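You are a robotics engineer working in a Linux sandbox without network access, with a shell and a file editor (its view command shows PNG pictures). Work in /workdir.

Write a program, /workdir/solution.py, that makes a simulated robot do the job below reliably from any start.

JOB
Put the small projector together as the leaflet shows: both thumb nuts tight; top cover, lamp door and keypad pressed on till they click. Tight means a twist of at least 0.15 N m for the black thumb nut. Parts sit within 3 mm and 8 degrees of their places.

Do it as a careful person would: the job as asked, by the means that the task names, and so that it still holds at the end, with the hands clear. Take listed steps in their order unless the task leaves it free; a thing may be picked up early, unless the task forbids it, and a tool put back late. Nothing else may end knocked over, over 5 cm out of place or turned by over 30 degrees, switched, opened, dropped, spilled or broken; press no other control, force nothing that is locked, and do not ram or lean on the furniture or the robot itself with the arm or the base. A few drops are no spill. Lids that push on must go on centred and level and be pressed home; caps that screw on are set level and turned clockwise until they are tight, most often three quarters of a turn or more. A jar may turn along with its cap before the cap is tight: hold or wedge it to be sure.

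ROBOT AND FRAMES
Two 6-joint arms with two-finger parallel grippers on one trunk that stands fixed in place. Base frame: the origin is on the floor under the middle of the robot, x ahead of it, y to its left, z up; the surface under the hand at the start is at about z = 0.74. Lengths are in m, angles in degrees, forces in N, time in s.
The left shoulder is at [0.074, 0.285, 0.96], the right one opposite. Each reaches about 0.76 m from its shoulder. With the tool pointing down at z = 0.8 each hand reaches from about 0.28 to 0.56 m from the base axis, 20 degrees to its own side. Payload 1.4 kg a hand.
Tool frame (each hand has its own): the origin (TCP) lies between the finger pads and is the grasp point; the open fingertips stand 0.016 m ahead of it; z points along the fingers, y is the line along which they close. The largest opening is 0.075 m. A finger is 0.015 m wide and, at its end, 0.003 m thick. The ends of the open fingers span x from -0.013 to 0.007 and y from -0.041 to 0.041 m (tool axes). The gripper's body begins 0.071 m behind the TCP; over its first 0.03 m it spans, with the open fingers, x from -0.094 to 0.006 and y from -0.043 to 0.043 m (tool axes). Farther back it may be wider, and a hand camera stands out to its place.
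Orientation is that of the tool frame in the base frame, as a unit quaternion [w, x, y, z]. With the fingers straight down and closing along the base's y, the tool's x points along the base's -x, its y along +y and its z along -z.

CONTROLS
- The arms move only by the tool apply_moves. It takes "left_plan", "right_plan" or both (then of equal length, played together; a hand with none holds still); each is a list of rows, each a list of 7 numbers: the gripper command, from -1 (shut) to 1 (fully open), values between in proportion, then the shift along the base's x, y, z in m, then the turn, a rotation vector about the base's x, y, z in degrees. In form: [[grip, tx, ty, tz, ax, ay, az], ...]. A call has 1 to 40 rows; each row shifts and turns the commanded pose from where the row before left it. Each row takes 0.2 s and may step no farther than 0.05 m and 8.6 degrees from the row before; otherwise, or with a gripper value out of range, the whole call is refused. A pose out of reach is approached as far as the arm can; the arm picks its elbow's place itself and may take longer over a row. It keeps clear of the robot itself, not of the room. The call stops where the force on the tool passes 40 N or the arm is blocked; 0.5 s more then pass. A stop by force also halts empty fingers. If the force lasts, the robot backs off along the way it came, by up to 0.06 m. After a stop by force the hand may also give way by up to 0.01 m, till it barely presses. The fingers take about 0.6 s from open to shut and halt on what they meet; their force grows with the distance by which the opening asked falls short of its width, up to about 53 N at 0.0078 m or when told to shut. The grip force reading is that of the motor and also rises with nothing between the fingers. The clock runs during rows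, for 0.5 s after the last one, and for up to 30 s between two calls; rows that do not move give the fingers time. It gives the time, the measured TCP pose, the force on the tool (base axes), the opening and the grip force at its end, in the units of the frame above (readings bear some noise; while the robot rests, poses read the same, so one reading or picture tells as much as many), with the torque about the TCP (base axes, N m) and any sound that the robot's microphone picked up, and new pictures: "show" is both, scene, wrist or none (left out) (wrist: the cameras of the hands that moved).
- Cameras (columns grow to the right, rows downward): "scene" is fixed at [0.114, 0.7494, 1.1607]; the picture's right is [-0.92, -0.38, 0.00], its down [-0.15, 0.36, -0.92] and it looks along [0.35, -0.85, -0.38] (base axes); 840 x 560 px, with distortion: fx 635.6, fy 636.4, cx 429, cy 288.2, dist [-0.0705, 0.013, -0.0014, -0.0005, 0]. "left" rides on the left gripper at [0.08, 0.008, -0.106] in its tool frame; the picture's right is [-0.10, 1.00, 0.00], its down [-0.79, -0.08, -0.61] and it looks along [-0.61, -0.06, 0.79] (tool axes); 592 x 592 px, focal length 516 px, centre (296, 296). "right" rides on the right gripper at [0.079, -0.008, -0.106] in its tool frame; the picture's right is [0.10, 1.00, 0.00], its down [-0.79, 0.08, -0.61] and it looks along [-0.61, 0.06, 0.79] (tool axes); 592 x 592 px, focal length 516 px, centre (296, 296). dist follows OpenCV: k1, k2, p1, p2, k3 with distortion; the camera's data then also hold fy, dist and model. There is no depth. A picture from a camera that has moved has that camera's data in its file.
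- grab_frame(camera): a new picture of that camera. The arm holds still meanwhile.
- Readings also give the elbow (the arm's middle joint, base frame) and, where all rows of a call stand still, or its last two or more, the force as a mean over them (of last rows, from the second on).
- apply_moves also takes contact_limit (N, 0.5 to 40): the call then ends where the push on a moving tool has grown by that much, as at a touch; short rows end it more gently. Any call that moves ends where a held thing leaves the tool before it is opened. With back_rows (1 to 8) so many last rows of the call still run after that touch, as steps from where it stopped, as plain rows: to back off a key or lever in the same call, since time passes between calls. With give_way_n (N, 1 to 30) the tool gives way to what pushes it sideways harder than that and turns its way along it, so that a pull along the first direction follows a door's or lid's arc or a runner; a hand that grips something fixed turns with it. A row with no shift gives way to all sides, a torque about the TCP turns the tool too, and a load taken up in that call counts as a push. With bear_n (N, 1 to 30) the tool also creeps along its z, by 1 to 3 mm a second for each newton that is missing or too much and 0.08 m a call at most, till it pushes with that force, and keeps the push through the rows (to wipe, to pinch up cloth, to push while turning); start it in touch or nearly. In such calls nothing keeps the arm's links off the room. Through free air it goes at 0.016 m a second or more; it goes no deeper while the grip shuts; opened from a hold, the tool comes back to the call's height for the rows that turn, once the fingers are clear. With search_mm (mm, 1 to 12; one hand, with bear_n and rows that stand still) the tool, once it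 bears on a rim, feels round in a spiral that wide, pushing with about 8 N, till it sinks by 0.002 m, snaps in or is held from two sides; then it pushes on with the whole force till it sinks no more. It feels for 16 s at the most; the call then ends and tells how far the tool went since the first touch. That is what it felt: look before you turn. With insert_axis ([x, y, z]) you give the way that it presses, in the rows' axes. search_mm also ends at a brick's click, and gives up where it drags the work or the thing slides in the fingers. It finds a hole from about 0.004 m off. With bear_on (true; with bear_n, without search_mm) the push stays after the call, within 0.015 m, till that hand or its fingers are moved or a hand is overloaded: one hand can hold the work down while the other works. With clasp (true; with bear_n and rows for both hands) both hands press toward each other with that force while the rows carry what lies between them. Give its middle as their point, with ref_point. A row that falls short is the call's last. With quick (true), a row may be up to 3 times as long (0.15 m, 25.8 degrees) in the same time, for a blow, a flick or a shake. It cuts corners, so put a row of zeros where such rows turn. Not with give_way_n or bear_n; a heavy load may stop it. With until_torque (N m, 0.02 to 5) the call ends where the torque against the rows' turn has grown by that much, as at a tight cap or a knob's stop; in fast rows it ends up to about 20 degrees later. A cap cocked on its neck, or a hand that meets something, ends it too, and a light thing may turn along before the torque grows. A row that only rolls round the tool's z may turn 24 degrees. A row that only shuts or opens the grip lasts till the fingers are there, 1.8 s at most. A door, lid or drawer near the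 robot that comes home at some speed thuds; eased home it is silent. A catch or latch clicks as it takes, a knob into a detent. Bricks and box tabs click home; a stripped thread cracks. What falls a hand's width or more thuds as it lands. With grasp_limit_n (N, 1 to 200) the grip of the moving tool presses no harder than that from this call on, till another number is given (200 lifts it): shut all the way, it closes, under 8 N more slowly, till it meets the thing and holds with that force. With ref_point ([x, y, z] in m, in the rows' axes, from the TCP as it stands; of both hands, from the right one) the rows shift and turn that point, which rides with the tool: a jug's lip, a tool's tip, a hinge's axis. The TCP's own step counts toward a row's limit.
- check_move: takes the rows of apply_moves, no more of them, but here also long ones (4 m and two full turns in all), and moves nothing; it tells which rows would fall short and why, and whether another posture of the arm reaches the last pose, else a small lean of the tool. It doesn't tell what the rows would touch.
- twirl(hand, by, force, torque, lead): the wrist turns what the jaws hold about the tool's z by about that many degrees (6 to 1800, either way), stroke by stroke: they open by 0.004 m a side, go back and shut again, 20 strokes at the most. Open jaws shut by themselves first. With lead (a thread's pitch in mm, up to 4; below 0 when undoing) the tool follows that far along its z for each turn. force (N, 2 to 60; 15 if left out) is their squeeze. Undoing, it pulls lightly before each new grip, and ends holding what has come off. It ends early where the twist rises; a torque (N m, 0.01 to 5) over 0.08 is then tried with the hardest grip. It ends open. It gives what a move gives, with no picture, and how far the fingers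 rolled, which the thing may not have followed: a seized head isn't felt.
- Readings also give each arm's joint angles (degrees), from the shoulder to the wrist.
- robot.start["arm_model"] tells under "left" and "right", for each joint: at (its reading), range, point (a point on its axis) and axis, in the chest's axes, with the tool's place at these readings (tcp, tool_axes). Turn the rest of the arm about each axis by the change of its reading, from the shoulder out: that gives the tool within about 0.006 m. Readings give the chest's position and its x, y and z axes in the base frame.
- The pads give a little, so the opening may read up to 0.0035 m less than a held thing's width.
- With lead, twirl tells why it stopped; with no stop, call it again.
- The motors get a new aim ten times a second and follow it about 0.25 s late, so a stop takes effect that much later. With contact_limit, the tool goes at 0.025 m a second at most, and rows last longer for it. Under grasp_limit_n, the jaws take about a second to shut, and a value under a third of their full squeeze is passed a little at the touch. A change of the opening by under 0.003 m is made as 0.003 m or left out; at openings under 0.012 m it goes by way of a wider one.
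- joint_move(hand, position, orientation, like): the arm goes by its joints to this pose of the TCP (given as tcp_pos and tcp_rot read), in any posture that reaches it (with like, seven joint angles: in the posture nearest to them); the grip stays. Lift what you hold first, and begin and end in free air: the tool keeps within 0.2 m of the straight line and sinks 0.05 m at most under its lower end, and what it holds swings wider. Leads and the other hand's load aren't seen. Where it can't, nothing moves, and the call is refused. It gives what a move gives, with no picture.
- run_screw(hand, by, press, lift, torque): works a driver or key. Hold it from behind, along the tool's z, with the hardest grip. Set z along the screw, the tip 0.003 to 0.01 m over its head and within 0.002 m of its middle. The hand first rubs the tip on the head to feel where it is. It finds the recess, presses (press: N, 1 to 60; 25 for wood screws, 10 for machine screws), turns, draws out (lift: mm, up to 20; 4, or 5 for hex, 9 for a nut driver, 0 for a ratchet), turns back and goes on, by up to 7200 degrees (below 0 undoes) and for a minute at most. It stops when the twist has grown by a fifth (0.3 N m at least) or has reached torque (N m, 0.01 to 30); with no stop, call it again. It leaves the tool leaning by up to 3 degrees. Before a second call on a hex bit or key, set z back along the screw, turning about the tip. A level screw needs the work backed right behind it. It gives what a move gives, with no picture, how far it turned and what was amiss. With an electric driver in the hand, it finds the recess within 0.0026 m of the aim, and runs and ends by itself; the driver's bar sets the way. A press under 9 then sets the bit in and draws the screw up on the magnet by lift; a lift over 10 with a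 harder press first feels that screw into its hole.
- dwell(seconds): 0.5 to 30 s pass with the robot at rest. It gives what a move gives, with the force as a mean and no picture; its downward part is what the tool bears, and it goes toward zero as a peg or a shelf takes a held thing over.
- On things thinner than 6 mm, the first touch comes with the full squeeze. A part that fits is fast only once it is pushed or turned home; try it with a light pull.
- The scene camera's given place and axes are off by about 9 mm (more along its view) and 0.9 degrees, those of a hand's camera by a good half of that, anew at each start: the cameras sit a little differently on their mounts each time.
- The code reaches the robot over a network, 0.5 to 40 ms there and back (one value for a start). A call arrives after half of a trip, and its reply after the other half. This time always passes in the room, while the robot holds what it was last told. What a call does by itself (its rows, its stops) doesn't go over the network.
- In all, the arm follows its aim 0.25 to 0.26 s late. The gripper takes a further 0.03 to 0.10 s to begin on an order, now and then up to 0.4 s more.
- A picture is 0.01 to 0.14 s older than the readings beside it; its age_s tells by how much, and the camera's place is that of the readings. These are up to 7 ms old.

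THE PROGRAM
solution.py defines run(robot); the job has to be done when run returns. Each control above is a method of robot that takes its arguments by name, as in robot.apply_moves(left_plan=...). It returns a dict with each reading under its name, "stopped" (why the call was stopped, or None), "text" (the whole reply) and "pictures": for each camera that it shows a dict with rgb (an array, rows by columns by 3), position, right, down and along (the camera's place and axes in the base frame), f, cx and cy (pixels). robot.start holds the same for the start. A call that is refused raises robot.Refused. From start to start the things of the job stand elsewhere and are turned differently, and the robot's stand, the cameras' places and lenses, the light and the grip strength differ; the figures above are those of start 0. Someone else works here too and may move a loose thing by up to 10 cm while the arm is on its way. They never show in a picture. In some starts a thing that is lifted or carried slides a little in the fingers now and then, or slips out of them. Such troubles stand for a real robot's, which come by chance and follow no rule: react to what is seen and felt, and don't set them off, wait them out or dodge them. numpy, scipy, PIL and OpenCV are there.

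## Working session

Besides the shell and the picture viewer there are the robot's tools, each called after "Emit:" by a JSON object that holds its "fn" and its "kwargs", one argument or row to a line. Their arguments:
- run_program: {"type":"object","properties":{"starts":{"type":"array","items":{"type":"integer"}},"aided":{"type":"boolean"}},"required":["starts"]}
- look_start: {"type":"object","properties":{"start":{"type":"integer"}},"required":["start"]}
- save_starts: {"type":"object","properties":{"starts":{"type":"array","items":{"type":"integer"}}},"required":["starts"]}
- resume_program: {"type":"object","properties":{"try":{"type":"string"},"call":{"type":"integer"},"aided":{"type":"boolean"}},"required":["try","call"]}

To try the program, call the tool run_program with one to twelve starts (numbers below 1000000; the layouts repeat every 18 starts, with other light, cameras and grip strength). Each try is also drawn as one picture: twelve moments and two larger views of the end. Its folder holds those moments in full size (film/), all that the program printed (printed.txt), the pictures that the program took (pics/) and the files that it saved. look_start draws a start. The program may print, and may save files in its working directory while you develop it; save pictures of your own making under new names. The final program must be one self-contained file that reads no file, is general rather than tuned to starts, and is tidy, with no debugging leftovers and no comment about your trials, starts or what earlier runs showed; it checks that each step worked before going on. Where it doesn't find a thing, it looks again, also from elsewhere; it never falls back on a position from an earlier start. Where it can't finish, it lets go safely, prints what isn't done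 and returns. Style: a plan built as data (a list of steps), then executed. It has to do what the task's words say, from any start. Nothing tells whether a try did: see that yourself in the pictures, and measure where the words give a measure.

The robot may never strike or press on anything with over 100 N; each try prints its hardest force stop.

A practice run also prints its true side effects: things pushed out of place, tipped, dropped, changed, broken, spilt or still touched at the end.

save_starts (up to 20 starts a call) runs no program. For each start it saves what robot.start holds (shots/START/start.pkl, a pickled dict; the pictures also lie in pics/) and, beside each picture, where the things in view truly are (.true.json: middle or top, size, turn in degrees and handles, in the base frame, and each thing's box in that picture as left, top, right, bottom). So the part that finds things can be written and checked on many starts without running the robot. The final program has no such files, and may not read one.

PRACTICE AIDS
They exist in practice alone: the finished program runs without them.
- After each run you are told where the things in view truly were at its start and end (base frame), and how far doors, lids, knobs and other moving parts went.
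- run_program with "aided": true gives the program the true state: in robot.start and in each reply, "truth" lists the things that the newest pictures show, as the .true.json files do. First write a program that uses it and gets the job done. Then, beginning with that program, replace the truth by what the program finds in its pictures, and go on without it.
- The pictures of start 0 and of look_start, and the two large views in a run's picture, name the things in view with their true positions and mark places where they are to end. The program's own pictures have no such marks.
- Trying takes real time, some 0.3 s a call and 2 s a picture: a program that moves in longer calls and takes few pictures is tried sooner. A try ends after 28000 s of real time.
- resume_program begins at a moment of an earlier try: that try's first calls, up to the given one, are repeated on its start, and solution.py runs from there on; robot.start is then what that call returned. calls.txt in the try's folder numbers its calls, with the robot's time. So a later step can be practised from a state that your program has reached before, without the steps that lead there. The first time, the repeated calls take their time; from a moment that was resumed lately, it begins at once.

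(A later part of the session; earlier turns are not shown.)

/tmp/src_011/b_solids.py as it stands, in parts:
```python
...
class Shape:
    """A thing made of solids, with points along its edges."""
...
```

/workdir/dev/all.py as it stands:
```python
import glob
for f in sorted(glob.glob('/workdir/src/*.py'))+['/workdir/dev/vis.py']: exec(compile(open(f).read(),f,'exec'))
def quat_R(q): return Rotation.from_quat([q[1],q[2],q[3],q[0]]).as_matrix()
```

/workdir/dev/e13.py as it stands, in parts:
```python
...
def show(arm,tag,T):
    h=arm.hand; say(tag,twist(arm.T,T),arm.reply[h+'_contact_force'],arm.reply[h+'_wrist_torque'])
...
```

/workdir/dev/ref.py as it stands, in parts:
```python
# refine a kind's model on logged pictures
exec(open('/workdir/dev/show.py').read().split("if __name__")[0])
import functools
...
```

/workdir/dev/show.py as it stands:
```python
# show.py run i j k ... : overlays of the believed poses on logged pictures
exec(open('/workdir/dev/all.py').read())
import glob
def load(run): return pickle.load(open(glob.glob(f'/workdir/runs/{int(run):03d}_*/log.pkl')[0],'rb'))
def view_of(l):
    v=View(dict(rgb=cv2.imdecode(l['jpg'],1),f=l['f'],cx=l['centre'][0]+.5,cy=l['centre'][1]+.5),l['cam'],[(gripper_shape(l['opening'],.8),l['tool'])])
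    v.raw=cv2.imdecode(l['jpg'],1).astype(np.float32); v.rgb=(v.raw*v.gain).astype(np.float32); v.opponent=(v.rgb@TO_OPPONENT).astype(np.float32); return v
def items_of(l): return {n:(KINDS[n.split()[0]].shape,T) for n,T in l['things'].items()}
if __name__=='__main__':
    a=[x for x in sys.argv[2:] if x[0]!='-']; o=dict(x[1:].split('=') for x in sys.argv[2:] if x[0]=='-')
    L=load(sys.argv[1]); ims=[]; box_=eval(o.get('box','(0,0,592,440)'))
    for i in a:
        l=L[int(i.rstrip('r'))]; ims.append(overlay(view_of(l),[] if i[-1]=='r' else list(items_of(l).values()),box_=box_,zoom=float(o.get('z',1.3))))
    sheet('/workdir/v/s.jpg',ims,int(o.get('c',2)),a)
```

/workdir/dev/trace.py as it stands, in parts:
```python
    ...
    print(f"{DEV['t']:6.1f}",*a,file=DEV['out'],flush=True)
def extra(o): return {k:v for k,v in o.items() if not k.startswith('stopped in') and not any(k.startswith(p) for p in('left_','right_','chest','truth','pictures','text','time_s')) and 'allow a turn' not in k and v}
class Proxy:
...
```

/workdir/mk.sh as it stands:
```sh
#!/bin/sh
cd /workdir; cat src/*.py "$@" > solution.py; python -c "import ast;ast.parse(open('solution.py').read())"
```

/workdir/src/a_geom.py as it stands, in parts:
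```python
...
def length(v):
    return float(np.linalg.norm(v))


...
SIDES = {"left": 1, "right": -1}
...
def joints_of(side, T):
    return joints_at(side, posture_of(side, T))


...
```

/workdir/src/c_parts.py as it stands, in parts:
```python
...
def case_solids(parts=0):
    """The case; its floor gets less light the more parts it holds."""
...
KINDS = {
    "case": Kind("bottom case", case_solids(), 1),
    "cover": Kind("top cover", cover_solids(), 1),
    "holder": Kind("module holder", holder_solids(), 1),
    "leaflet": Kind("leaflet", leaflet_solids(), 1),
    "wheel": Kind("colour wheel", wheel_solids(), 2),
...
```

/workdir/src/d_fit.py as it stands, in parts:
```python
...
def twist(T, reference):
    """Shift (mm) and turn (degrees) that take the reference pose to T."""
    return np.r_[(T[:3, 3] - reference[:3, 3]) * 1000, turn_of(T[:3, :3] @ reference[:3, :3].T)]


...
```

Emit:
{"fn": "run_program", "kwargs": {
  "starts": [0,2,5,10]
}}

```text
start 0: the program ran to its end; ended at 1045 s after 503 calls; force stops 1, the hardest at 40 N; side effects: none; picture: runs/021_start0/film.png
truly, at the start (base frame, m): projector bottom case middle [0.421, -0.072, 0.764], turned -96.0 degrees; optical unit middle [0.386, -0.263, 0.761], turned 63.0 degrees; colour wheel cassette middle [0.275, -0.355, 0.771], turned 0.0 degrees; lamp cartridge middle [0.458, -0.535, 0.764], turned 36.0 degrees; exhaust fan middle [0.565, -0.481, 0.765], turned -16.0 degrees; lamp blower middle [0.558, -0.351, 0.748], turned 33.0 degrees; ballast card middle [0.303, -0.2, 0.758], turned -75.0 degrees; mains board middle [0.432, -0.411, 0.752], turned 102.0 degrees; small loudspeaker middle [0.499, -0.239, 0.755], turned 51.0 degrees; pleated filter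 middle [0.275, -0.271, 0.769], turned 0.0 degrees; video board middle [0.316, 0.122, 0.748], turned -92.0 degrees; board spacer middle [0.57, -0.13, 0.752], turned -97.0 degrees; board spacer middle [0.307, -0.001, 0.752], turned -175.0 degrees; black thumb nut middle [0.539, -0.036, 0.749], turned -8.0 degrees; black thumb nut middle [0.29, 0.217, 0.749], turned -119.0 degrees; projector top cover middle [0.451, 0.198, 0.761], turned 81.0 degrees
truly, at the end (base frame, m): projector bottom case middle [0.425, -0.074, 0.764], turned 91.0 degrees; optical unit middle [0.471, -0.038, 0.769], turned 91.0 degrees; colour wheel cassette middle [0.453, -0.082, 0.771], turned -179.0 degrees; lamp cartridge middle [0.46, -0.119, 0.772], turned 91.0 degrees; exhaust fan middle [0.457, -0.162, 0.773], turned -179.0 degrees; lamp blower middle [0.397, -0.141, 0.756], turned -89.0 degrees; ballast card middle [0.362, -0.135, 0.766], turned -89.0 degrees; mains board middle [0.388, -0.055, 0.76], turned -89.0 degrees; pleated filter middle [0.341, -0.591, 0.761], turned -180.0 degrees; video board middle [0.316, 0.122, 0.748], turned -92.0 degrees; board spacer middle [0.57, -0.13, 0.752], turned -97.0 degrees; board spacer middle [0.307, -0.001, 0.752], turned -175.0 degrees; black thumb nut middle [0.539, -0.036, 0.749], turned -8.0 degrees; black thumb nut middle [0.29, 0.217, 0.749], turned -119.0 degrees; projector top cover middle [0.451, 0.198, 0.761], turned 81.0 degrees; lamp door middle [0.276, 0.296, 0.749], turned 92.0 degrees
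Could not fit the filter: the bottom case is nowhere to be seen.
Not done: fit the filter; fit the loudspeaker; put on the first spacer; put on the second spacer; put on the video board; put on the first thumb nut; tighten the first thumb nut; put on the second thumb nut; tighten the second thumb nut; put on the top cover; press the top cover home; put in the keypad; press the keypad home; put on the lamp door; press the lamp door home
 0:32v 1:h 2:F 4:h 6:h 9:TFTFTFTFTFTFTFTFTTFTF 99:h | step 99 real 1135 cpu 273

start 2: the program ran to its end; ended at 1969 s after 1122 calls; force stops 0; side effects: none; picture: runs/021_start2/film.png
truly, at the start (base frame, m): projector bottom case middle [0.545, -0.1, 0.764], turned -90.0 degrees; optical unit middle [0.699, -0.087, 0.761], turned 41.0 degrees; colour wheel cassette middle [0.447, -0.358, 0.771], turned 3.0 degrees; lamp cartridge middle [0.401, -0.574, 0.764], turned -111.0 degrees; exhaust fan middle [0.407, -0.226, 0.765], turned 28.0 degrees; lamp blower middle [0.603, -0.474, 0.748], turned 122.0 degrees; ballast card middle [0.732, -0.295, 0.758], turned -15.0 degrees; mains board middle [0.567, -0.352, 0.752], turned 7.0 degrees; small loudspeaker middle [0.534, -0.232, 0.755], turned 1.0 degrees; pleated filter middle [0.443, -0.274, 0.769], turned 3.0 degrees; video board middle [0.508, 0.1, 0.748], turned -109.0 degrees; board spacer middle [0.409, -0.078, 0.752], turned -41.0 degrees; board spacer middle [0.529, -0.284, 0.752], turned 72.0 degrees; black thumb nut middle [0.406, -0.03, 0.749], turned -151.0 degrees; black thumb nut middle [0.416, 0.272, 0.749], turned -77.0 degrees; projector top cover middle [0.685, 0.142, 0.761], turned -81.0 degrees
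truly, at the end (base frame, m): projector bottom case middle [0.436, -0.077, 0.764], turned 90.0 degrees; projector top cover middle [0.436, -0.077, 0.786], turned 90.0 degrees; lamp door middle [0.47, -0.122, 0.81], turned 90.0 degrees; keypad middle [0.401, -0.047, 0.807], turned 90.0 degrees; slotted module holder middle [0.446, -0.358, 0.748], turned -87.0 degrees
The projector is put together.
 0:11v 1:hhhh 3:TFTFTFTFTFTFTFh 6:h 7:h 13:sxsx 14:s 15:TTTTTTTTT 16:sxsxsxsxsxsxs 18:hTFs 20:hhsxxx 22:h | step 99 real 2181 cpu 158

start 5: the program ran to its end; ended at 760 s after 426 calls; force stops 0; side effects: none; picture: runs/021_start5/film.png
truly, at the start (base frame, m): projector bottom case middle [0.545, 0.0, 0.764], turned -90.0 degrees; optical unit middle [0.686, 0.002, 0.761], turned 25.0 degrees; colour wheel cassette middle [0.42, -0.27, 0.771], turned 1.0 degrees; lamp cartridge middle [0.648, -0.417, 0.764], turned -163.0 degrees; exhaust fan middle [0.549, -0.408, 0.765], turned -81.0 degrees; lamp blower middle [0.532, -0.267, 0.748], turned 179.0 degrees; ballast card middle [0.436, -0.477, 0.758], turned -96.0 degrees; mains board middle [0.409, -0.092, 0.752], turned -75.0 degrees; small loudspeaker middle [0.699, -0.139, 0.755], turned 28.0 degrees; pleated filter middle [0.417, -0.186, 0.769], turned 1.0 degrees; video board middle [0.449, 0.2, 0.748], turned -71.0 degrees; board spacer middle [0.414, 0.064, 0.752], turned 154.0 degrees; board spacer middle [0.487, 0.323, 0.752], turned -93.0 degrees; black thumb nut middle [0.515, -0.143, 0.749], turned 163.0 degrees; black thumb nut middle [0.364, 0.218, 0.749], turned -112.0 degrees; projector top cover middle [0.609, 0.252, 0.761], turned -89.0 degrees
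truly, at the end (base frame, m): projector bottom case middle [0.455, -0.036, 0.764], turned 91.0 degrees; optical unit middle [0.501, 0.0, 0.769], turned 91.0 degrees; small loudspeaker middle [0.699, -0.139, 0.755], turned 28.0 degrees; pleated filter middle [0.422, -0.545, 0.761], turned -89.0 degrees; video board middle [0.477, 0.188, 0.748], turned -71.0 degrees; board spacer middle [0.48, 0.481, 0.752], turned 156.0 degrees; board spacer middle [0.487, 0.323, 0.752], turned -93.0 degrees; black thumb nut middle [0.516, -0.497, 0.749], turned -39.0 degrees; black thumb nut middle [0.364, 0.218, 0.749], turned -112.0 degrees; projector top cover middle [0.609, 0.252, 0.761], turned -89.0 degrees; lamp door middle [0.404, 0.398, 0.749], turned 52.0 degrees; keypad middle [0.428, 0.311, 0.746], turned -47.0 degrees; slotted module holder middle [0.42, -0.27, 0.748], turned -88.0 degrees
Could not fit the filter: the bottom case is nowhere to be seen.
Not done: fit the filter; fit the loudspeaker; put on the first spacer; put on the second spacer; put on the video board; put on the first thumb nut; tighten the first thumb nut; put on the second thumb nut; tighten the second thumb nut; put on the top cover; press the top cover home; put in the keypad; press the keypad home; put on the lamp door; press the lamp door home
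 0:21v 1:hhhh 3:h 5:hTFs 9:TF 99:h | step 99 real 803 cpu 157

start 10: the program ran to its end; ended at 421 s after 151 calls; force stops 0; side effects: none; picture: runs/021_start10/film.png
truly, at the start (base frame, m): projector bottom case middle [0.445, -0.05, 0.764], turned -90.0 degrees; optical unit middle [0.444, -0.214, 0.761], turned -88.0 degrees; colour wheel cassette middle [0.331, -0.294, 0.771], turned 0.0 degrees; lamp cartridge middle [0.568, -0.22, 0.764], turned 42.0 degrees; exhaust fan middle [0.305, -0.457, 0.765], turned -8.0 degrees; lamp blower middle [0.318, -0.109, 0.748], turned -55.0 degrees; ballast card middle [0.474, -0.324, 0.758], turned 32.0 degrees; mains board middle [0.414, -0.52, 0.752], turned 99.0 degrees; small loudspeaker middle [0.563, -0.328, 0.755], turned -65.0 degrees; pleated filter middle [0.33, -0.21, 0.769], turned 0.0 degrees; video board middle [0.579, -0.006, 0.748], turned 85.0 degrees; board spacer middle [0.387, 0.088, 0.752], turned 98.0 degrees; board spacer middle [0.369, 0.167, 0.752], turned -121.0 degrees; black thumb nut middle [0.323, 0.031, 0.749], turned 172.0 degrees; black thumb nut middle [0.347, 0.307, 0.749], turned 65.0 degrees; projector top cover middle [0.542, 0.188, 0.761], turned 85.0 degrees
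truly, at the end (base frame, m): projector bottom case middle [0.39, -0.078, 0.773], turned 2.0 degrees; optical unit middle [0.444, -0.214, 0.761], turned -88.0 degrees; colour wheel cassette middle [0.331, -0.294, 0.771], turned 0.0 degrees; lamp cartridge middle [0.568, -0.22, 0.764], turned 42.0 degrees; exhaust fan middle [0.305, -0.457, 0.765], turned -8.0 degrees; lamp blower middle [0.288, -0.043, 0.748], turned -56.0 degrees; ballast card middle [0.474, -0.324, 0.758], turned 32.0 degrees; mains board middle [0.414, -0.52, 0.752], turned 99.0 degrees; small loudspeaker middle [0.563, -0.328, 0.755], turned -65.0 degrees; pleated filter middle [0.33, -0.21, 0.769], turned 0.0 degrees; video board middle [0.579, -0.006, 0.748], turned 85.0 degrees; board spacer middle [0.387, 0.088, 0.752], turned 98.0 degrees; board spacer middle [0.369, 0.167, 0.752], turned -121.0 degrees; black thumb nut middle [0.347, 0.307, 0.749], turned 65.0 degrees; projector top cover middle [0.542, 0.188, 0.761], turned 85.0 degrees; lamp door middle [0.426, 0.391, 0.749], turned 148.0 degrees
Could not set the bottom case where the hands can work in it: the bottom case is nowhere to be seen.
Not done: set the bottom case where the hands can work in it; fit the colour wheel; fit the optical unit; fit the exhaust fan; fit the lamp; fit the blower; fit the ballast card; fit the mains board; fit the filter; fit the loudspeaker; put on the first spacer; put on the second spacer; put on the video board; put on the first thumb nut; tighten the first thumb nut; put on the second thumb nut; tighten the second thumb nut; put on the top cover; press the top cover home; put in the keypad; press the keypad home; put on the lamp door; press the lamp door home
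 0:14v 1:hThTF | step 99 real 490 cpu 163
```

```bash
cd /workdir; cut -c1-230 runs/021_start10/trace.txt | head -64
```

```text
   0.0 STEP 0 find all the parts call 0
  10.0     scan#0 right case:2.5 spacer 1:1.7 ballast:1.8 video:1.8 optics:1.6 blower:1.9 speaker:1.8 | missing 12
  21.4     scan#1 right case:2.5 cover:2.6 video:1.9 | missing 11
  30.9     scan#2 right case:2.5 ballast:1.8 spacer 2:1.5 video:1.9 optics:1.6 holder:2.3 wheel:1.6 blower:1.9 filter:1.9 speaker:1.8 lamp:2.3 | missing 6
  38.2     scan#3 right case:2.5 spacer 2:2.0 video:1.9 keypad:2.1 nut 1:1.7 door:2.5 nut 2:1.4 spacer 1:1.9 cover:2.6 | missing 2
  44.0     scan#4 right case:2.5 cover:2.6 video:1.9 | missing 2
  52.8     scan#5 left cover:3.1 door:2.5 | missing 2
  58.8     scan#6 left cover:3.1 | missing 2
  66.4     scan#7 left nut 1:1.7 door:2.8 | missing 2
  71.6     scan#8 left nut 1:1.7 cover:3.1 door:2.8 | missing 2
  80.2     scan#9 left cover:3.1 video:1.9 | missing 2
  88.9     scan#10 left case:2.5 mains:1.8 optics:1.6 fan:1.7 holder:2.3 wheel:1.6 blower:1.9 filter:1.9 lamp:2.3 | missing 0
  97.6     scan#11 right mains:1.8 ballast:1.8 fan:1.7 holder:2.3 wheel:1.6 | missing 0
 103.5     scan#12 right speaker:1.8 lamp:2.3 | missing 0
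 108.5     scan#13 right lamp:2.3 video:1.9 | missing 0
 108.5   CHART [] {'case': (437, -56, 740, -91, 0), 'cover': (538, 181, 740, 85, 0), 'holder': (319, -298, 740, 0, 0), 'leaflet': (668, 68, 740, 6, 0), 'wheel': (319, -298, 748, 179, 0), 'optics': (453, -220, 740, -89, 0), 'fan': 
 108.5 STEP 1 set the bottom case where the hands can work in it call 34
 108.5   PICK case right at [437.2 -55.7] tilt -10 w 3
 121.0     see#14 case 0.96/900 d4.0,0.1 | blower 0.17/215 d1.2,0.0 REJ | keypad 0.69/289 d1.1,0.1 | nut 2 0.95/94 d0.2,0.5 | spacer 1 0.99/80 d0.4,0.1
 127.6     settled [-0.4 -0.1 -0.9 -0.1  0.  -0.3] 7s
 128.7     descended [-1.6 -1.4 -0.8 -0.3  0.  -0.3]
 129.7     closed 2.8 57.2
 130.6     see#15 case 0.89/893 d0.3,0.4 | blower 0.00/237 d0.0,0.0 REJ
 130.6   SET case [440. -60.] 90
 137.7     see#16 case 0.89/900 d0.3,0.3 | video 0.89/419 d2.6,0.3
 141.1     settled [-1.1 -1.  -1.5  0.1  0.3 -0.2] 3s
 143.0     descended [-0.3 -0.3 -2.1 -0.1  0.1 -0.2]
 146.0     see#17 case 0.91/900 d1.2,0.2 | video 0.89/456 d0.5,0.1 | lamp 0.74/40 d0.4,0.1
 146.0   PICK blower left at [ 308.9 -112.7] tilt 0 w 46
 159.7     see#18 case 0.96/302 d6.4,0.1 | holder 0.97/112 d0.6,0.2 | blower 0.00/528 d0.0,0.0 REJ | blower~ 0.00/528 d0.3,0.1 REJ
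 159.7   TROUBLE the blower is not where it was
 159.7   RECOVER blower
 161.6   PICK case right at [440.3 -59.8] tilt 0 w 3
 173.4     see#19 case 0.95/900 d1.2,0.1 | keypad 0.76/454 d0.8,0.0 | nut 2 0.98/171 d0.3,0.4 | spacer 1 0.98/108 d0.1,0.6 | spacer 2 1.00/77 d0.3,0.3
 180.2     settled [-0.  -0.2  0.8  0.3 -0.2 -0.1] 7s
 181.3     descended [-2.4 -1.1 -1.2  0.2 -0.1 -0. ]
 182.2     closed 2.8 56.9
 183.2     see#20 case 0.94/826 d1.1,0.4
 183.2   SET case [380. -80.] 0
 188.1     see#21 case 0.95/829 d0.5,0.4 | cover 0.91/145 d2.9,0.3 | video 0.67/40 d0.4,0.1 | keypad 0.89/78 s9 d1.8,0.3 | nut 2 0.84/57 d0.5,0.8 | spacer 1 0.99/86 d0.8,0.2
 193.0     settled [ 0.  -1.2 -5.1 -0.6  0.  -0.1] 5s
 195.3     descended [-0.7 -1.5 -9.4 -1.  -0.1  0.1]
 198.5     see#22 case 0.31/900 d4.0,1.2 REJ | case~ 0.30/900 d4.0,1.2 REJ | video 0.93/607 d0.7,0.1 | nut 2 0.83/101 d0.9,0.1 | spacer 1 0.97/55 d0.2,0.1
 198.5   TROUBLE the bottom case is not where it was
 198.5   RECOVER case
 201.0   FIND case
 204.7     scan#23 right video:1.9 optics:1.6 keypad:2.1 nut 2:1.4 cover:3.1 lamp:2.3 | missing 2
 210.7     scan#24 right spacer 2:2.0 video:1.9 optics:1.6 keypad:2.1 nut 1:1.7 door:2.8 nut 2:1.4 spacer 1:1.9 cover:3.1 | missing 2
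 216.1     scan#25 right spacer 2:2.0 video:1.9 optics:1.6 keypad:2.1 holder:2.3 nut 1:1.7 nut 2:1.4 spacer 1:1.9 cover:3.1 | missing 2
 221.8     scan#26 right cover:3.1 spacer 2:2.0 video:1.9 keypad:2.1 door:2.8 spacer 1:1.9 nut 2:1.4 | missing 2
 228.3     scan#27 right ballast:1.8 spacer 2:2.0 optics:1.6 keypad:2.1 holder:2.3 wheel:1.6 filter:1.9 spacer 1:1.9 cover:3.1 lamp:2.3 | missing 2
 236.1     scan#28 right speaker:1.8 fan:1.7 mains:1.8 ballast:1.8 | missing 2
 239.8     scan#29 right lamp:2.3 | missing 2
 244.0     scan#30 right cover:3.1 video:1.9 | missing 2
 250.6     scan#31 right spacer 2:2.0 keypad:2.1 nut 1:1.7 door:2.8 spacer 1:1.9 cover:3.1 | missing 2
 255.3     scan#32 right spacer 2:2.0 optics:1.6 keypad:2.1 holder:2.3 nut 1:1.7 filter:1.9 nut 2:1.4 | missing 2
 265.7     scan#33 right mains:1.8 ballast:1.8 fan:1.7 holder:2.3 wheel:1.6 | missing 2
 274.1     scan#34 left door:2.8 | missing 2
 278.2     scan#35 left cover:3.1 | missing 2
 285.0     scan#36 left nut 1:1.7 door:2.8 | missing 2
 293.6     scan#37 left cover:3.1 video:1.9 | missing 2
 299.1     scan#38 left cover:3.1 | missing 2
 306.8     scan#39 left mains:1.8 ballast:1.8 video:1.9 optics:1.6 fan:1.7 holder:2.3 wheel:1.6 filter:1.9 nut 2:1.4 lamp:2.3 | missing 2
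 312.8     scan#40 left cover:3.1 video:1.9 | missing 2
```

```bash
cd /workdir; grep -n "scan#" runs/021_start0/trace.txt | head -32 | cut -c1-150 | awk 'NR%3==1'; grep CHART runs/021_start0/trace.txt | cut -c1-60; awk '/STEP 9 /,/FIND/' runs/021_start0/trace.txt | cut -c1-200; awk '/STEP 9 /,/FIND/' runs/021_start5/trace.txt | cut -c1-200;  awk '/STEP 5 /,/STEP 6/' runs/021_start5/trace.txt | cut -c1-200
```

```text
2:  10.8     scan#0 right mains:1.8 optics:1.9 blower:2.7 spacer 1:1.8 speaker:1.8 lamp:2.2 | missing 13
5:  38.9     scan#3 right case:2.3 cover:2.9 nut 2:1.6 video:2.2 | missing 6
8:  62.2     scan#6 right nut 1:1.7 spacer 1:1.8 | missing 5
11:  84.4     scan#9 right fan:1.8 | missing 4
14: 101.8     scan#12 right mains:1.8 ballast:1.3 optics:1.9 holder:2.3 filter:1.6 lamp:2.2 | missing 1
17: 121.9     scan#15 right fan:1.8 | missing 1
20: 157.6     scan#18 left  | missing 1
23: 178.9     scan#21 left  | missing 1
26: 202.2     scan#24 left nut 1:2.0 spacer 1:2.0 case:2.3 | missing 1
29: 221.0     scan#27 right case:2.3 spacer 1:2.0 speaker:1.8 blower:2.7 | missing 1
32: 239.2     scan#30 right holder:2.3 optics:1.9 mains:1.8 lamp:2.2 | missing 1
 245.7   CHART ['wheel'] {'case': (418, -79, 740, -97, 0), '
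 605.7 STEP 9 fit the filter call 323
 605.7   PICK filter right at [ 274.1 -457.8] tilt 10 w 50
 614.0     see#80 holder 0.85/228 d0.3,0.0 | filter 0.02/426 d0.1,0.0 REJ | filter~ 0.15/437 d14.0,0.2 REJ
 614.0   TROUBLE the filter is not where it was
 614.0   RECOVER filter
 615.6   FIND filter
 573.5 STEP 9 fit the filter call 337
 573.5   PICK filter right at [ 401.7 -190.4] tilt 18 w 50
 576.5     see#79 case 0.89/351 d1.8,0.1 | cover 0.91/108 d0.5,0.1 | holder 0.91/212 d0.8,0.1 | video 0.05/400 d0.0,0.0 REJ | door 0.89/115 d0.9,0.1 | filter 0.67/472 d0.3,0.7 | keypad 0.91/244 d0.1,0
 580.3     settled [-0.  -0.6 -0.5 -0.   0.2 -0. ] 4s
 581.4     descended [-0.8 -0.2 -0.9 -0.   0.2  0.1]
 582.7     closed 49.2 26.4
 583.5     see#80 filter 0.70/423 d0.8,2.4 | case 0.91/227 d0.3,0.1 | holder 0.86/308 s12 d1.0,0.2 | video 0.06/357 d0.1,0.0 REJ | door 0.86/103 d0.5,0.1 | keypad 0.92/244 d0.1,0.0 | nut 2 0.92/138 d0
 583.5   INSERT filter right tilt 16
 587.5     see#81 filter 0.57/425 d0.2,0.3 | case 0.14/761 s11 d3.7,0.3 REJ | case~ 0.21/686 s10 d15.5,0.3 REJ | cover 0.00/125 d0.0,0.0 REJ | video 0.00/250 d0.0,0.0 REJ | door 0.05/525 d0.4,0.0 REJ 
 587.5   TROUBLE the bottom case is not where it was
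 587.5   RECOVER case
 589.1   FIND case
 387.6 STEP 5 fit the lamp call 220
 387.6   PICK lamp right at [ 630.7 -425.9] tilt 38 w 46
 394.1     see#56 lamp 0.82/482 d1.2,0.1
 397.7     settled [-0.9 -0.1 -1.3 -0.1  0.3 -0. ] 4s
 399.6     descended [ 0.1  0.2  1.  -0.2 -0.  -0. ]
 400.8     closed 45.6 27.0
 401.5     see#57 lamp 0.77/473 d0.6,0.5
 401.5   SET lamp [ 496. -408.] 135
 405.4       ! apply_moves {} {'stopped': 'stopped in row 9 (right hand): the held thing left the tool; the commanded pose is now the measured one'}
 405.4   TROUBLE stopped in row 9 (right hand): the held thing left the tool; the commanded pose is now the measured one
 405.4   RECOVER None
 408.2   FIND lamp
 410.5     scan#58 right mains:1.7 ballast:1.7 holder:2.4 nut 1:1.7 blower:2.5 lamp:2.2 | missing 0
 410.5   PICK lamp right at [ 554.  -413.3] tilt 10 w 46
 414.0     see#59 lamp 0.94/621 d2.5,0.3
 420.8     settled [-1.2  0.9 -1.4 -0.2  0.5  0.3] 7s
 422.7     descended [-0.9  1.1  1.2 -0.   0.2 -0.1]
 423.8     closed 45.6 27.3
 424.5     see#60 lamp 0.81/464 d0.5,0.4
 424.5   INSERT lamp right tilt 9
 429.6     see#61 lamp 0.70/453 d0.1,0.1 | case 0.97/638 d1.3,0.2 | cover 0.96/112 d1.1,0.2 | video 0.03/649 d0.0,0.0 REJ | door 0.93/586 d0.6,0.1 | keypad 0.92/364 d0.0,0.0 | spacer 1 1.00/49 d0.1,0.
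 434.6     settled [-1.2 -0.5 -1.7 -0.3  0.3  0.2] 5s
 434.6     see#62 lamp 0.73/286 d0.2,0.2 | case 0.91/473 d2.1,0.2 | video 0.04/488 d0.1,0.0 REJ | keypad 0.98/294 d0.1,0.1 | spacer 1 0.88/33 d0.2,0.0
 438.1     settled [-0.2  0.3  0.  -0.3  0.   0.1] 4s
 445.5     stirred [ 0.1 -0.9  3.8] -> [ 0.1  0.7 -0.9  0.8  0.8  0.1] 3.4
 446.3     felt True [-0.3  0.8 -1.3  1.1  0.4  0.1] [2.8, 1.8, 3.3]
 449.9     see#63 case 0.94/691 d0.5,0.0 | cover 0.89/129 d0.3,0.0 | video 0.03/547 d0.0,0.0 REJ | lamp 0.78/406 d0.9,1.1 | door 0.92/555 d0.2,0.1 | keypad 0.97/367 d0.1,0.0 | nut 2 0.97/100 d0.2,0.0 
 449.9     seated [ 0.9 -0.  -0.4  0.2 -1.1  0.1]
 449.9 STEP 6 fit the blower call 262
```

```bash
cd /workdir; python - <<'E'
p='dev/show.py'; s=open(p).read()
s=s.replace("def load(run): return pickle.load(open(glob.glob(f'/workdir/runs/{int(run):03d}_*/log.pkl')[0],'rb'))","def load(run):\n    r,_,st=str(run).partition('.'); return pickle.load(open(glob.glob(f'/workdir/runs/{int(r):03d}_start{st or \"*\"}/log.pkl')[0],'rb'))")
s=s.replace("def items_of(l): return {n:(KINDS[n.split()[0]].shape,T) for n,T in l['things'].items()}","def items_of(l): return {n:(Shape(case_solids(min(12,l['parts']))) if n=='case' and l.get('parts') else KINDS[n.split()[0]].shape,T) for n,T in l['things'].items() if n!='leaflet'}")
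s=s.replace("L=load(sys.argv[1]); ims=[]","L=load(sys.argv[1]); ims=[]").replace("        l=L[int(i.rstrip('r'))];","        if ':' in i: L=load(i.split(':')[0]); i=i.split(':')[1]\n        l=L[int(i.rstrip('r'))];")
open(p,'w').write(s)
E
awk '/STEP 9 /,/STEP 99/' runs/021_start0/trace.txt | grep -v "scan#" | cut -c1-140 | tail -22; grep "scan#.*filter" runs/021_start0/trace.txt | head -5 | cut -c1-150; python dev/show.py 21.5 80 81 21.0:12 80 -z=0.68 -c=4 -box='(0,0,592,592)'
```

```text
 911.2       ! apply_moves {} {'stops so far': '1, the hardest at 40 N'}
 917.8       ! apply_moves {} {'stops so far': '1, the hardest at 40 N'}
 923.5       ! apply_moves {} {'stops so far': '1, the hardest at 40 N'}
 931.5       ! apply_moves {} {'stops so far': '1, the hardest at 40 N'}
 943.0       ! apply_moves {} {'stops so far': '1, the hardest at 40 N'}
 948.8       ! apply_moves {} {'stops so far': '1, the hardest at 40 N'}
 951.1       ! apply_moves {} {'stops so far': '1, the hardest at 40 N'}
 955.0       ! apply_moves {} {'stops so far': '1, the hardest at 40 N'}
 962.1       ! apply_moves {} {'stops so far': '1, the hardest at 40 N'}
 965.5       ! apply_moves {} {'stops so far': '1, the hardest at 40 N'}
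 971.7       ! apply_moves {} {'stops so far': '1, the hardest at 40 N'}
 976.9       ! apply_moves {} {'stops so far': '1, the hardest at 40 N'}
 981.7       ! apply_moves {} {'stops so far': '1, the hardest at 40 N'}
 988.1       ! apply_moves {} {'stops so far': '1, the hardest at 40 N'}
 995.1       ! apply_moves {} {'stops so far': '1, the hardest at 40 N'}
1006.1       ! apply_moves {} {'stops so far': '1, the hardest at 40 N'}
1007.9       ! apply_moves {} {'stops so far': '1, the hardest at 40 N'}
1017.4       ! apply_moves {} {'stops so far': '1, the hardest at 40 N'}
1019.5       ! apply_moves {} {'stops so far': '1, the hardest at 40 N'}
1023.1       ! apply_moves {} {'stops so far': '1, the hardest at 40 N'}
1029.6       ! apply_moves {} {'stops so far': '1, the hardest at 40 N'}
1029.6 STEP 99 take the hands clear call 492
  22.3     scan#1 right case:2.3 spacer 2:1.8 video:2.2 keypad:1.8 nut 1:1.7 filter:1.2 speaker:1.8 nut 2:1.6 | missing 6
 101.8     scan#12 right mains:1.8 ballast:1.3 optics:1.9 holder:2.3 filter:1.6 lamp:2.2 | missing 1
 617.4     scan#81 right holder:2.3 filter:1.5 | missing 0
 633.7     scan#84 right holder:2.3 spacer 2:1.8 filter:1.5 | missing 0
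 647.8     scan#86 right holder:2.3 spacer 2:1.8 filter:1.6 | missing 0
```

View /workdir/v/s.jpg

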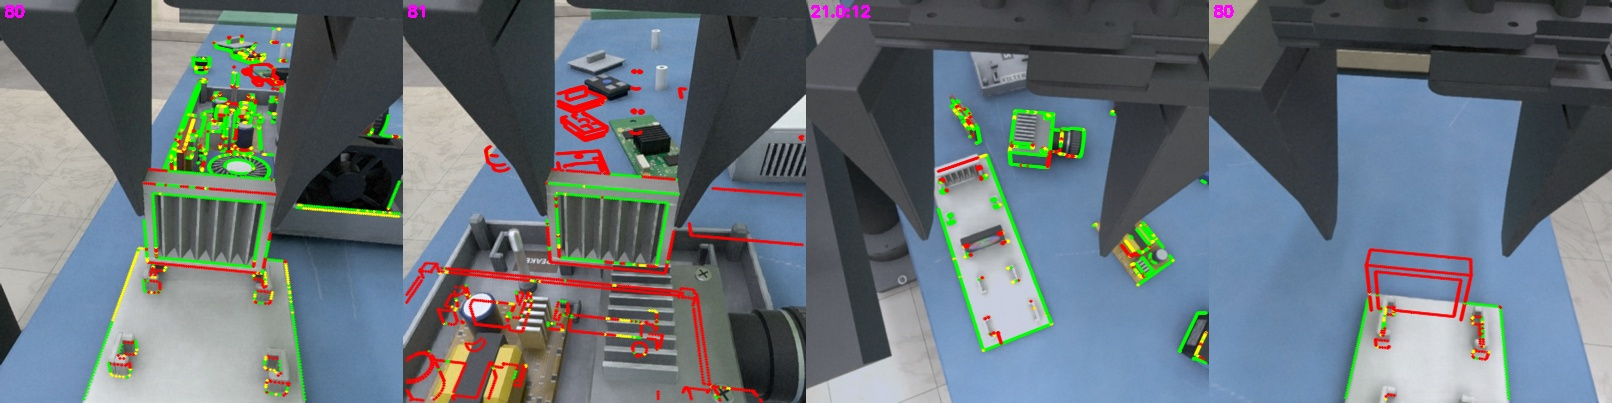

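```bash
cd /workdir; cat > /tmp/t.py <<'E'
exec(open('/workdir/dev/show.py').read().split("if __name__")[0])
M=pickle.load(open('runs/021_start5/moves.pkl','rb')); L=load('21.5')
for m in M:
    if 582<m['t']<590: print(round(m['t'],1),joints_of(m['side'],m['aim']),twist(m['aim'],m['read']),m['F'],m['M'],m['why'])
for i in (79,80,81,82,83):
    l=L[i]; print(i,l['t'],joints_of(-1,l['read']),twist(l['tool'],l['read']),l['things'].get('case',np.eye(4))[:3,3])
E
python /tmp/t.py; grep -n "" runs/021_start5/calls.txt | sed -n 342,349p | cut -c1-200; awk '/STEP 9 /,/STEP 99/' runs/021_start0/trace.txt | grep -v "scan#\|stops so far" | cut -c1-170 | tail -28; sed -i "s/and 'allow a turn' not in k and v}/and 'allow a turn' not in k and 'so far' not in k and v}/" dev/trace.py
```

```text
582.7 [ 14.52  29.32 111.79  30.15  69.07 -76.43] [ 0.53 -1.61 -1.77  0.1  -0.03  0.33] [0.5, 1.2, 0.2] [-0.01, -0.01, -0.07] None
583.5 [ 14.39  26.93 110.52  33.74  68.98 -76.62] [ 2.98 -1.8   2.46  0.27 -0.7   0.28] [-0.6, 0.8, -1.7] [0.02, 0.0, 0.01] None
587.5 [ 38.99  68.14  29.1   67.99  73.99 -50.94] [ 0.64 -3.2  -6.44 -0.74  0.22  0.15] [1.4, 0.8, 0.6] [-0.04, -0.07, -0.02] None
589.1 [ 38.92  66.38  32.06  66.24  73.46 -51.12] [ 2.38 -1.32  2.99  0.35 -0.96  0.45] [4.9, 4.6, -0.2] [-0.07, 0.03, -0.02] None
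79 576.5 [ 15.19  25.05 108.83  37.08  69.64 -74.93] [-17.38  -8.62  -3.88  -4.5    3.44  -1.2 ] [ 0.44 -0.04  0.74]
80 583.5 [ 14.81  27.22 110.73  33.73  69.16 -75.93] [-16.6   -8.6   -4.43  -4.42   3.32  -1.07] [ 0.44 -0.04  0.74]
81 587.5 [ 39.18  67.55  29.19  67.98  73.68 -50.49] [-10.23 -14.78  -7.27  -5.66   1.54  -1.57] [ 0.44 -0.04  0.74]
82 592.0 [29.34 13.9  81.13 70.18 85.64 -2.33] [-12.23 -10.68  -3.44  -4.8    2.35  -1.59] [0. 0. 0.]
83 597.5 [ 19.28   7.85  91.37  68.1   81.51 -30.4 ] [-15.57  -7.64  -1.68  -4.56   3.03  -1.42] [0. 0. 0.]
342:342 581.4 s apply_moves
343:343 582.7 s apply_moves
344:344 583.5 s apply_moves
345:345 583.5 s grab_frame
346:346 587.5 s apply_moves
347:347 587.6 s grab_frame
348:348 589.1 s apply_moves
349:349 592.0 s apply_moves
 780.0   TROUBLE the filter is not where it was
 780.0   RECOVER filter
 781.7   FIND filter
 787.0   PICK filter right at [ 296.7 -276.5] tilt 17 w 10
 791.8     see#109 holder 0.83/778 d2.0,0.2 | filter 0.40/257 d4.2,2.8 REJ | filter~ 0.38/161 s13 d15.0,2.9 REJ | spacer 2 0.93/30 d1.0,0.8
 791.8   TROUBLE the filter is not where it was
 791.8   RECOVER filter
 793.6   FIND filter
 799.6   PICK filter right at [ 296.6 -276.8] tilt 19 w 10
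 808.0   TROUBLE stopped in row 28 (right hand): the force on the tool passed its limit at 40 N (the readings are from after the stop); the commanded pose is now the meas
 808.0   RECOVER None
 809.5   PICK filter right at [ 296.6 -276.8] tilt 19 w 10
 811.0     see#112 case 0.95/166 d1.2,0.1 | holder 0.71/311 s12 d2.1,0.3 | filter 0.11/229 s13 d10.8,5.7 REJ | filter~ 0.16/163 d11.7,7.0 REJ | keypad 0.88/411 d0.6,0.2
 811.0   TROUBLE the filter is not where it was
 811.0   RECOVER filter
 813.0   FIND filter
 815.3   PICK filter right at [ 268.  -275.2] tilt 0 w 50
 819.6     see#114 holder 0.89/277 d0.5,0.1 | filter 0.65/413 d0.4,0.1
 822.9     settled [ 0.2  0.1 -0.4 -0.1 -0.1  0.3] 3s
 824.0     descended [ 0.1  0.1 -0.  -0.1 -0.2  0.3]
 825.3     closed 49.6 25.9
 826.2     see#115 filter 0.74/416 d0.9,1.5 | holder 0.93/283 s11 d2.2,0.1
 826.2   INSERT filter right tilt -1
 830.0     see#116 filter 0.59/416 d0.3,0.2 | case 0.12/841 d0.9,0.1 REJ | case~ 0.21/774 s17 d21.1,1.8 REJ | cover 0.00/52 d0.0,0.0 REJ | video 0.06/441 d1.4,0.1 REJ | n
 830.0   TROUBLE the bottom case is not where it was
 830.0   RECOVER case
 831.7   FIND case
1029.6 STEP 99 take the hands clear call 492
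```

```bash
cd /workdir; cat > /tmp/t.py <<'E'
exec(open('/workdir/dev/show.py').read().split("if __name__")[0])
for r in ('5','0','2'):
    M=pickle.load(open(f'runs/021_start{r}/moves.pkl','rb')); L=load('21.'+r); out=[]
    for i,l in enumerate(L):
        m=[m for m in M if m['t']<=l['t'] and m['side']==SIDES[l['hand']]][-1]; d=twist(l['read'],m['read'])
        out.append((round(length(d[:3]),1),i,round(joints_of(m['side'],l['read'])[2])))
    print(r,sorted(out)[::-1][:10],np.median([o[0] for o in out]))
E
python /tmp/t.py; ls runs/021_start5/pics | sed -n 160,175p | tr '\n' ' '; python dev/show.py 21.0 115 116 21.5:81r  -z=0.9 -c=3 -box='(0,0,592,592)'
```

```text
5 [(2.0, 95, 94), (1.7, 81, 29), (1.6, 113, 99), (1.6, 93, 68), (1.5, 96, 65), (1.4, 99, 95), (1.2, 8, 94), (1.1, 34, 29), (1.1, 13, 57), (1.1, 10, 91)] 0.4
0 [(2.5, 134, 88), (2.4, 22, 82), (2.4, 20, 106), (2.3, 135, 68), (2.3, 133, 93), (2.2, 23, 95), (2.1, 147, 78), (2.1, 129, 108), (1.8, 130, 86), (1.7, 132, 63)] 0.6
2 [(2.5, 164, 67), (2.5, 156, 60), (2.4, 158, 59), (2.3, 157, 61), (2.3, 155, 62), (2.2, 152, 63), (2.2, 151, 64), (2.2, 114, 55), (2.1, 162, 62), (2.1, 160, 59)] 0.5
351_right.png 357_right.json 357_right.png 361_right.json 361_right.png 364_right.json 364_right.png 377_right.json 377_right.png 379_right.json 379_right.png 386_right.json 386_right.png 388_right.json 388_right.png 391_right.json 
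```

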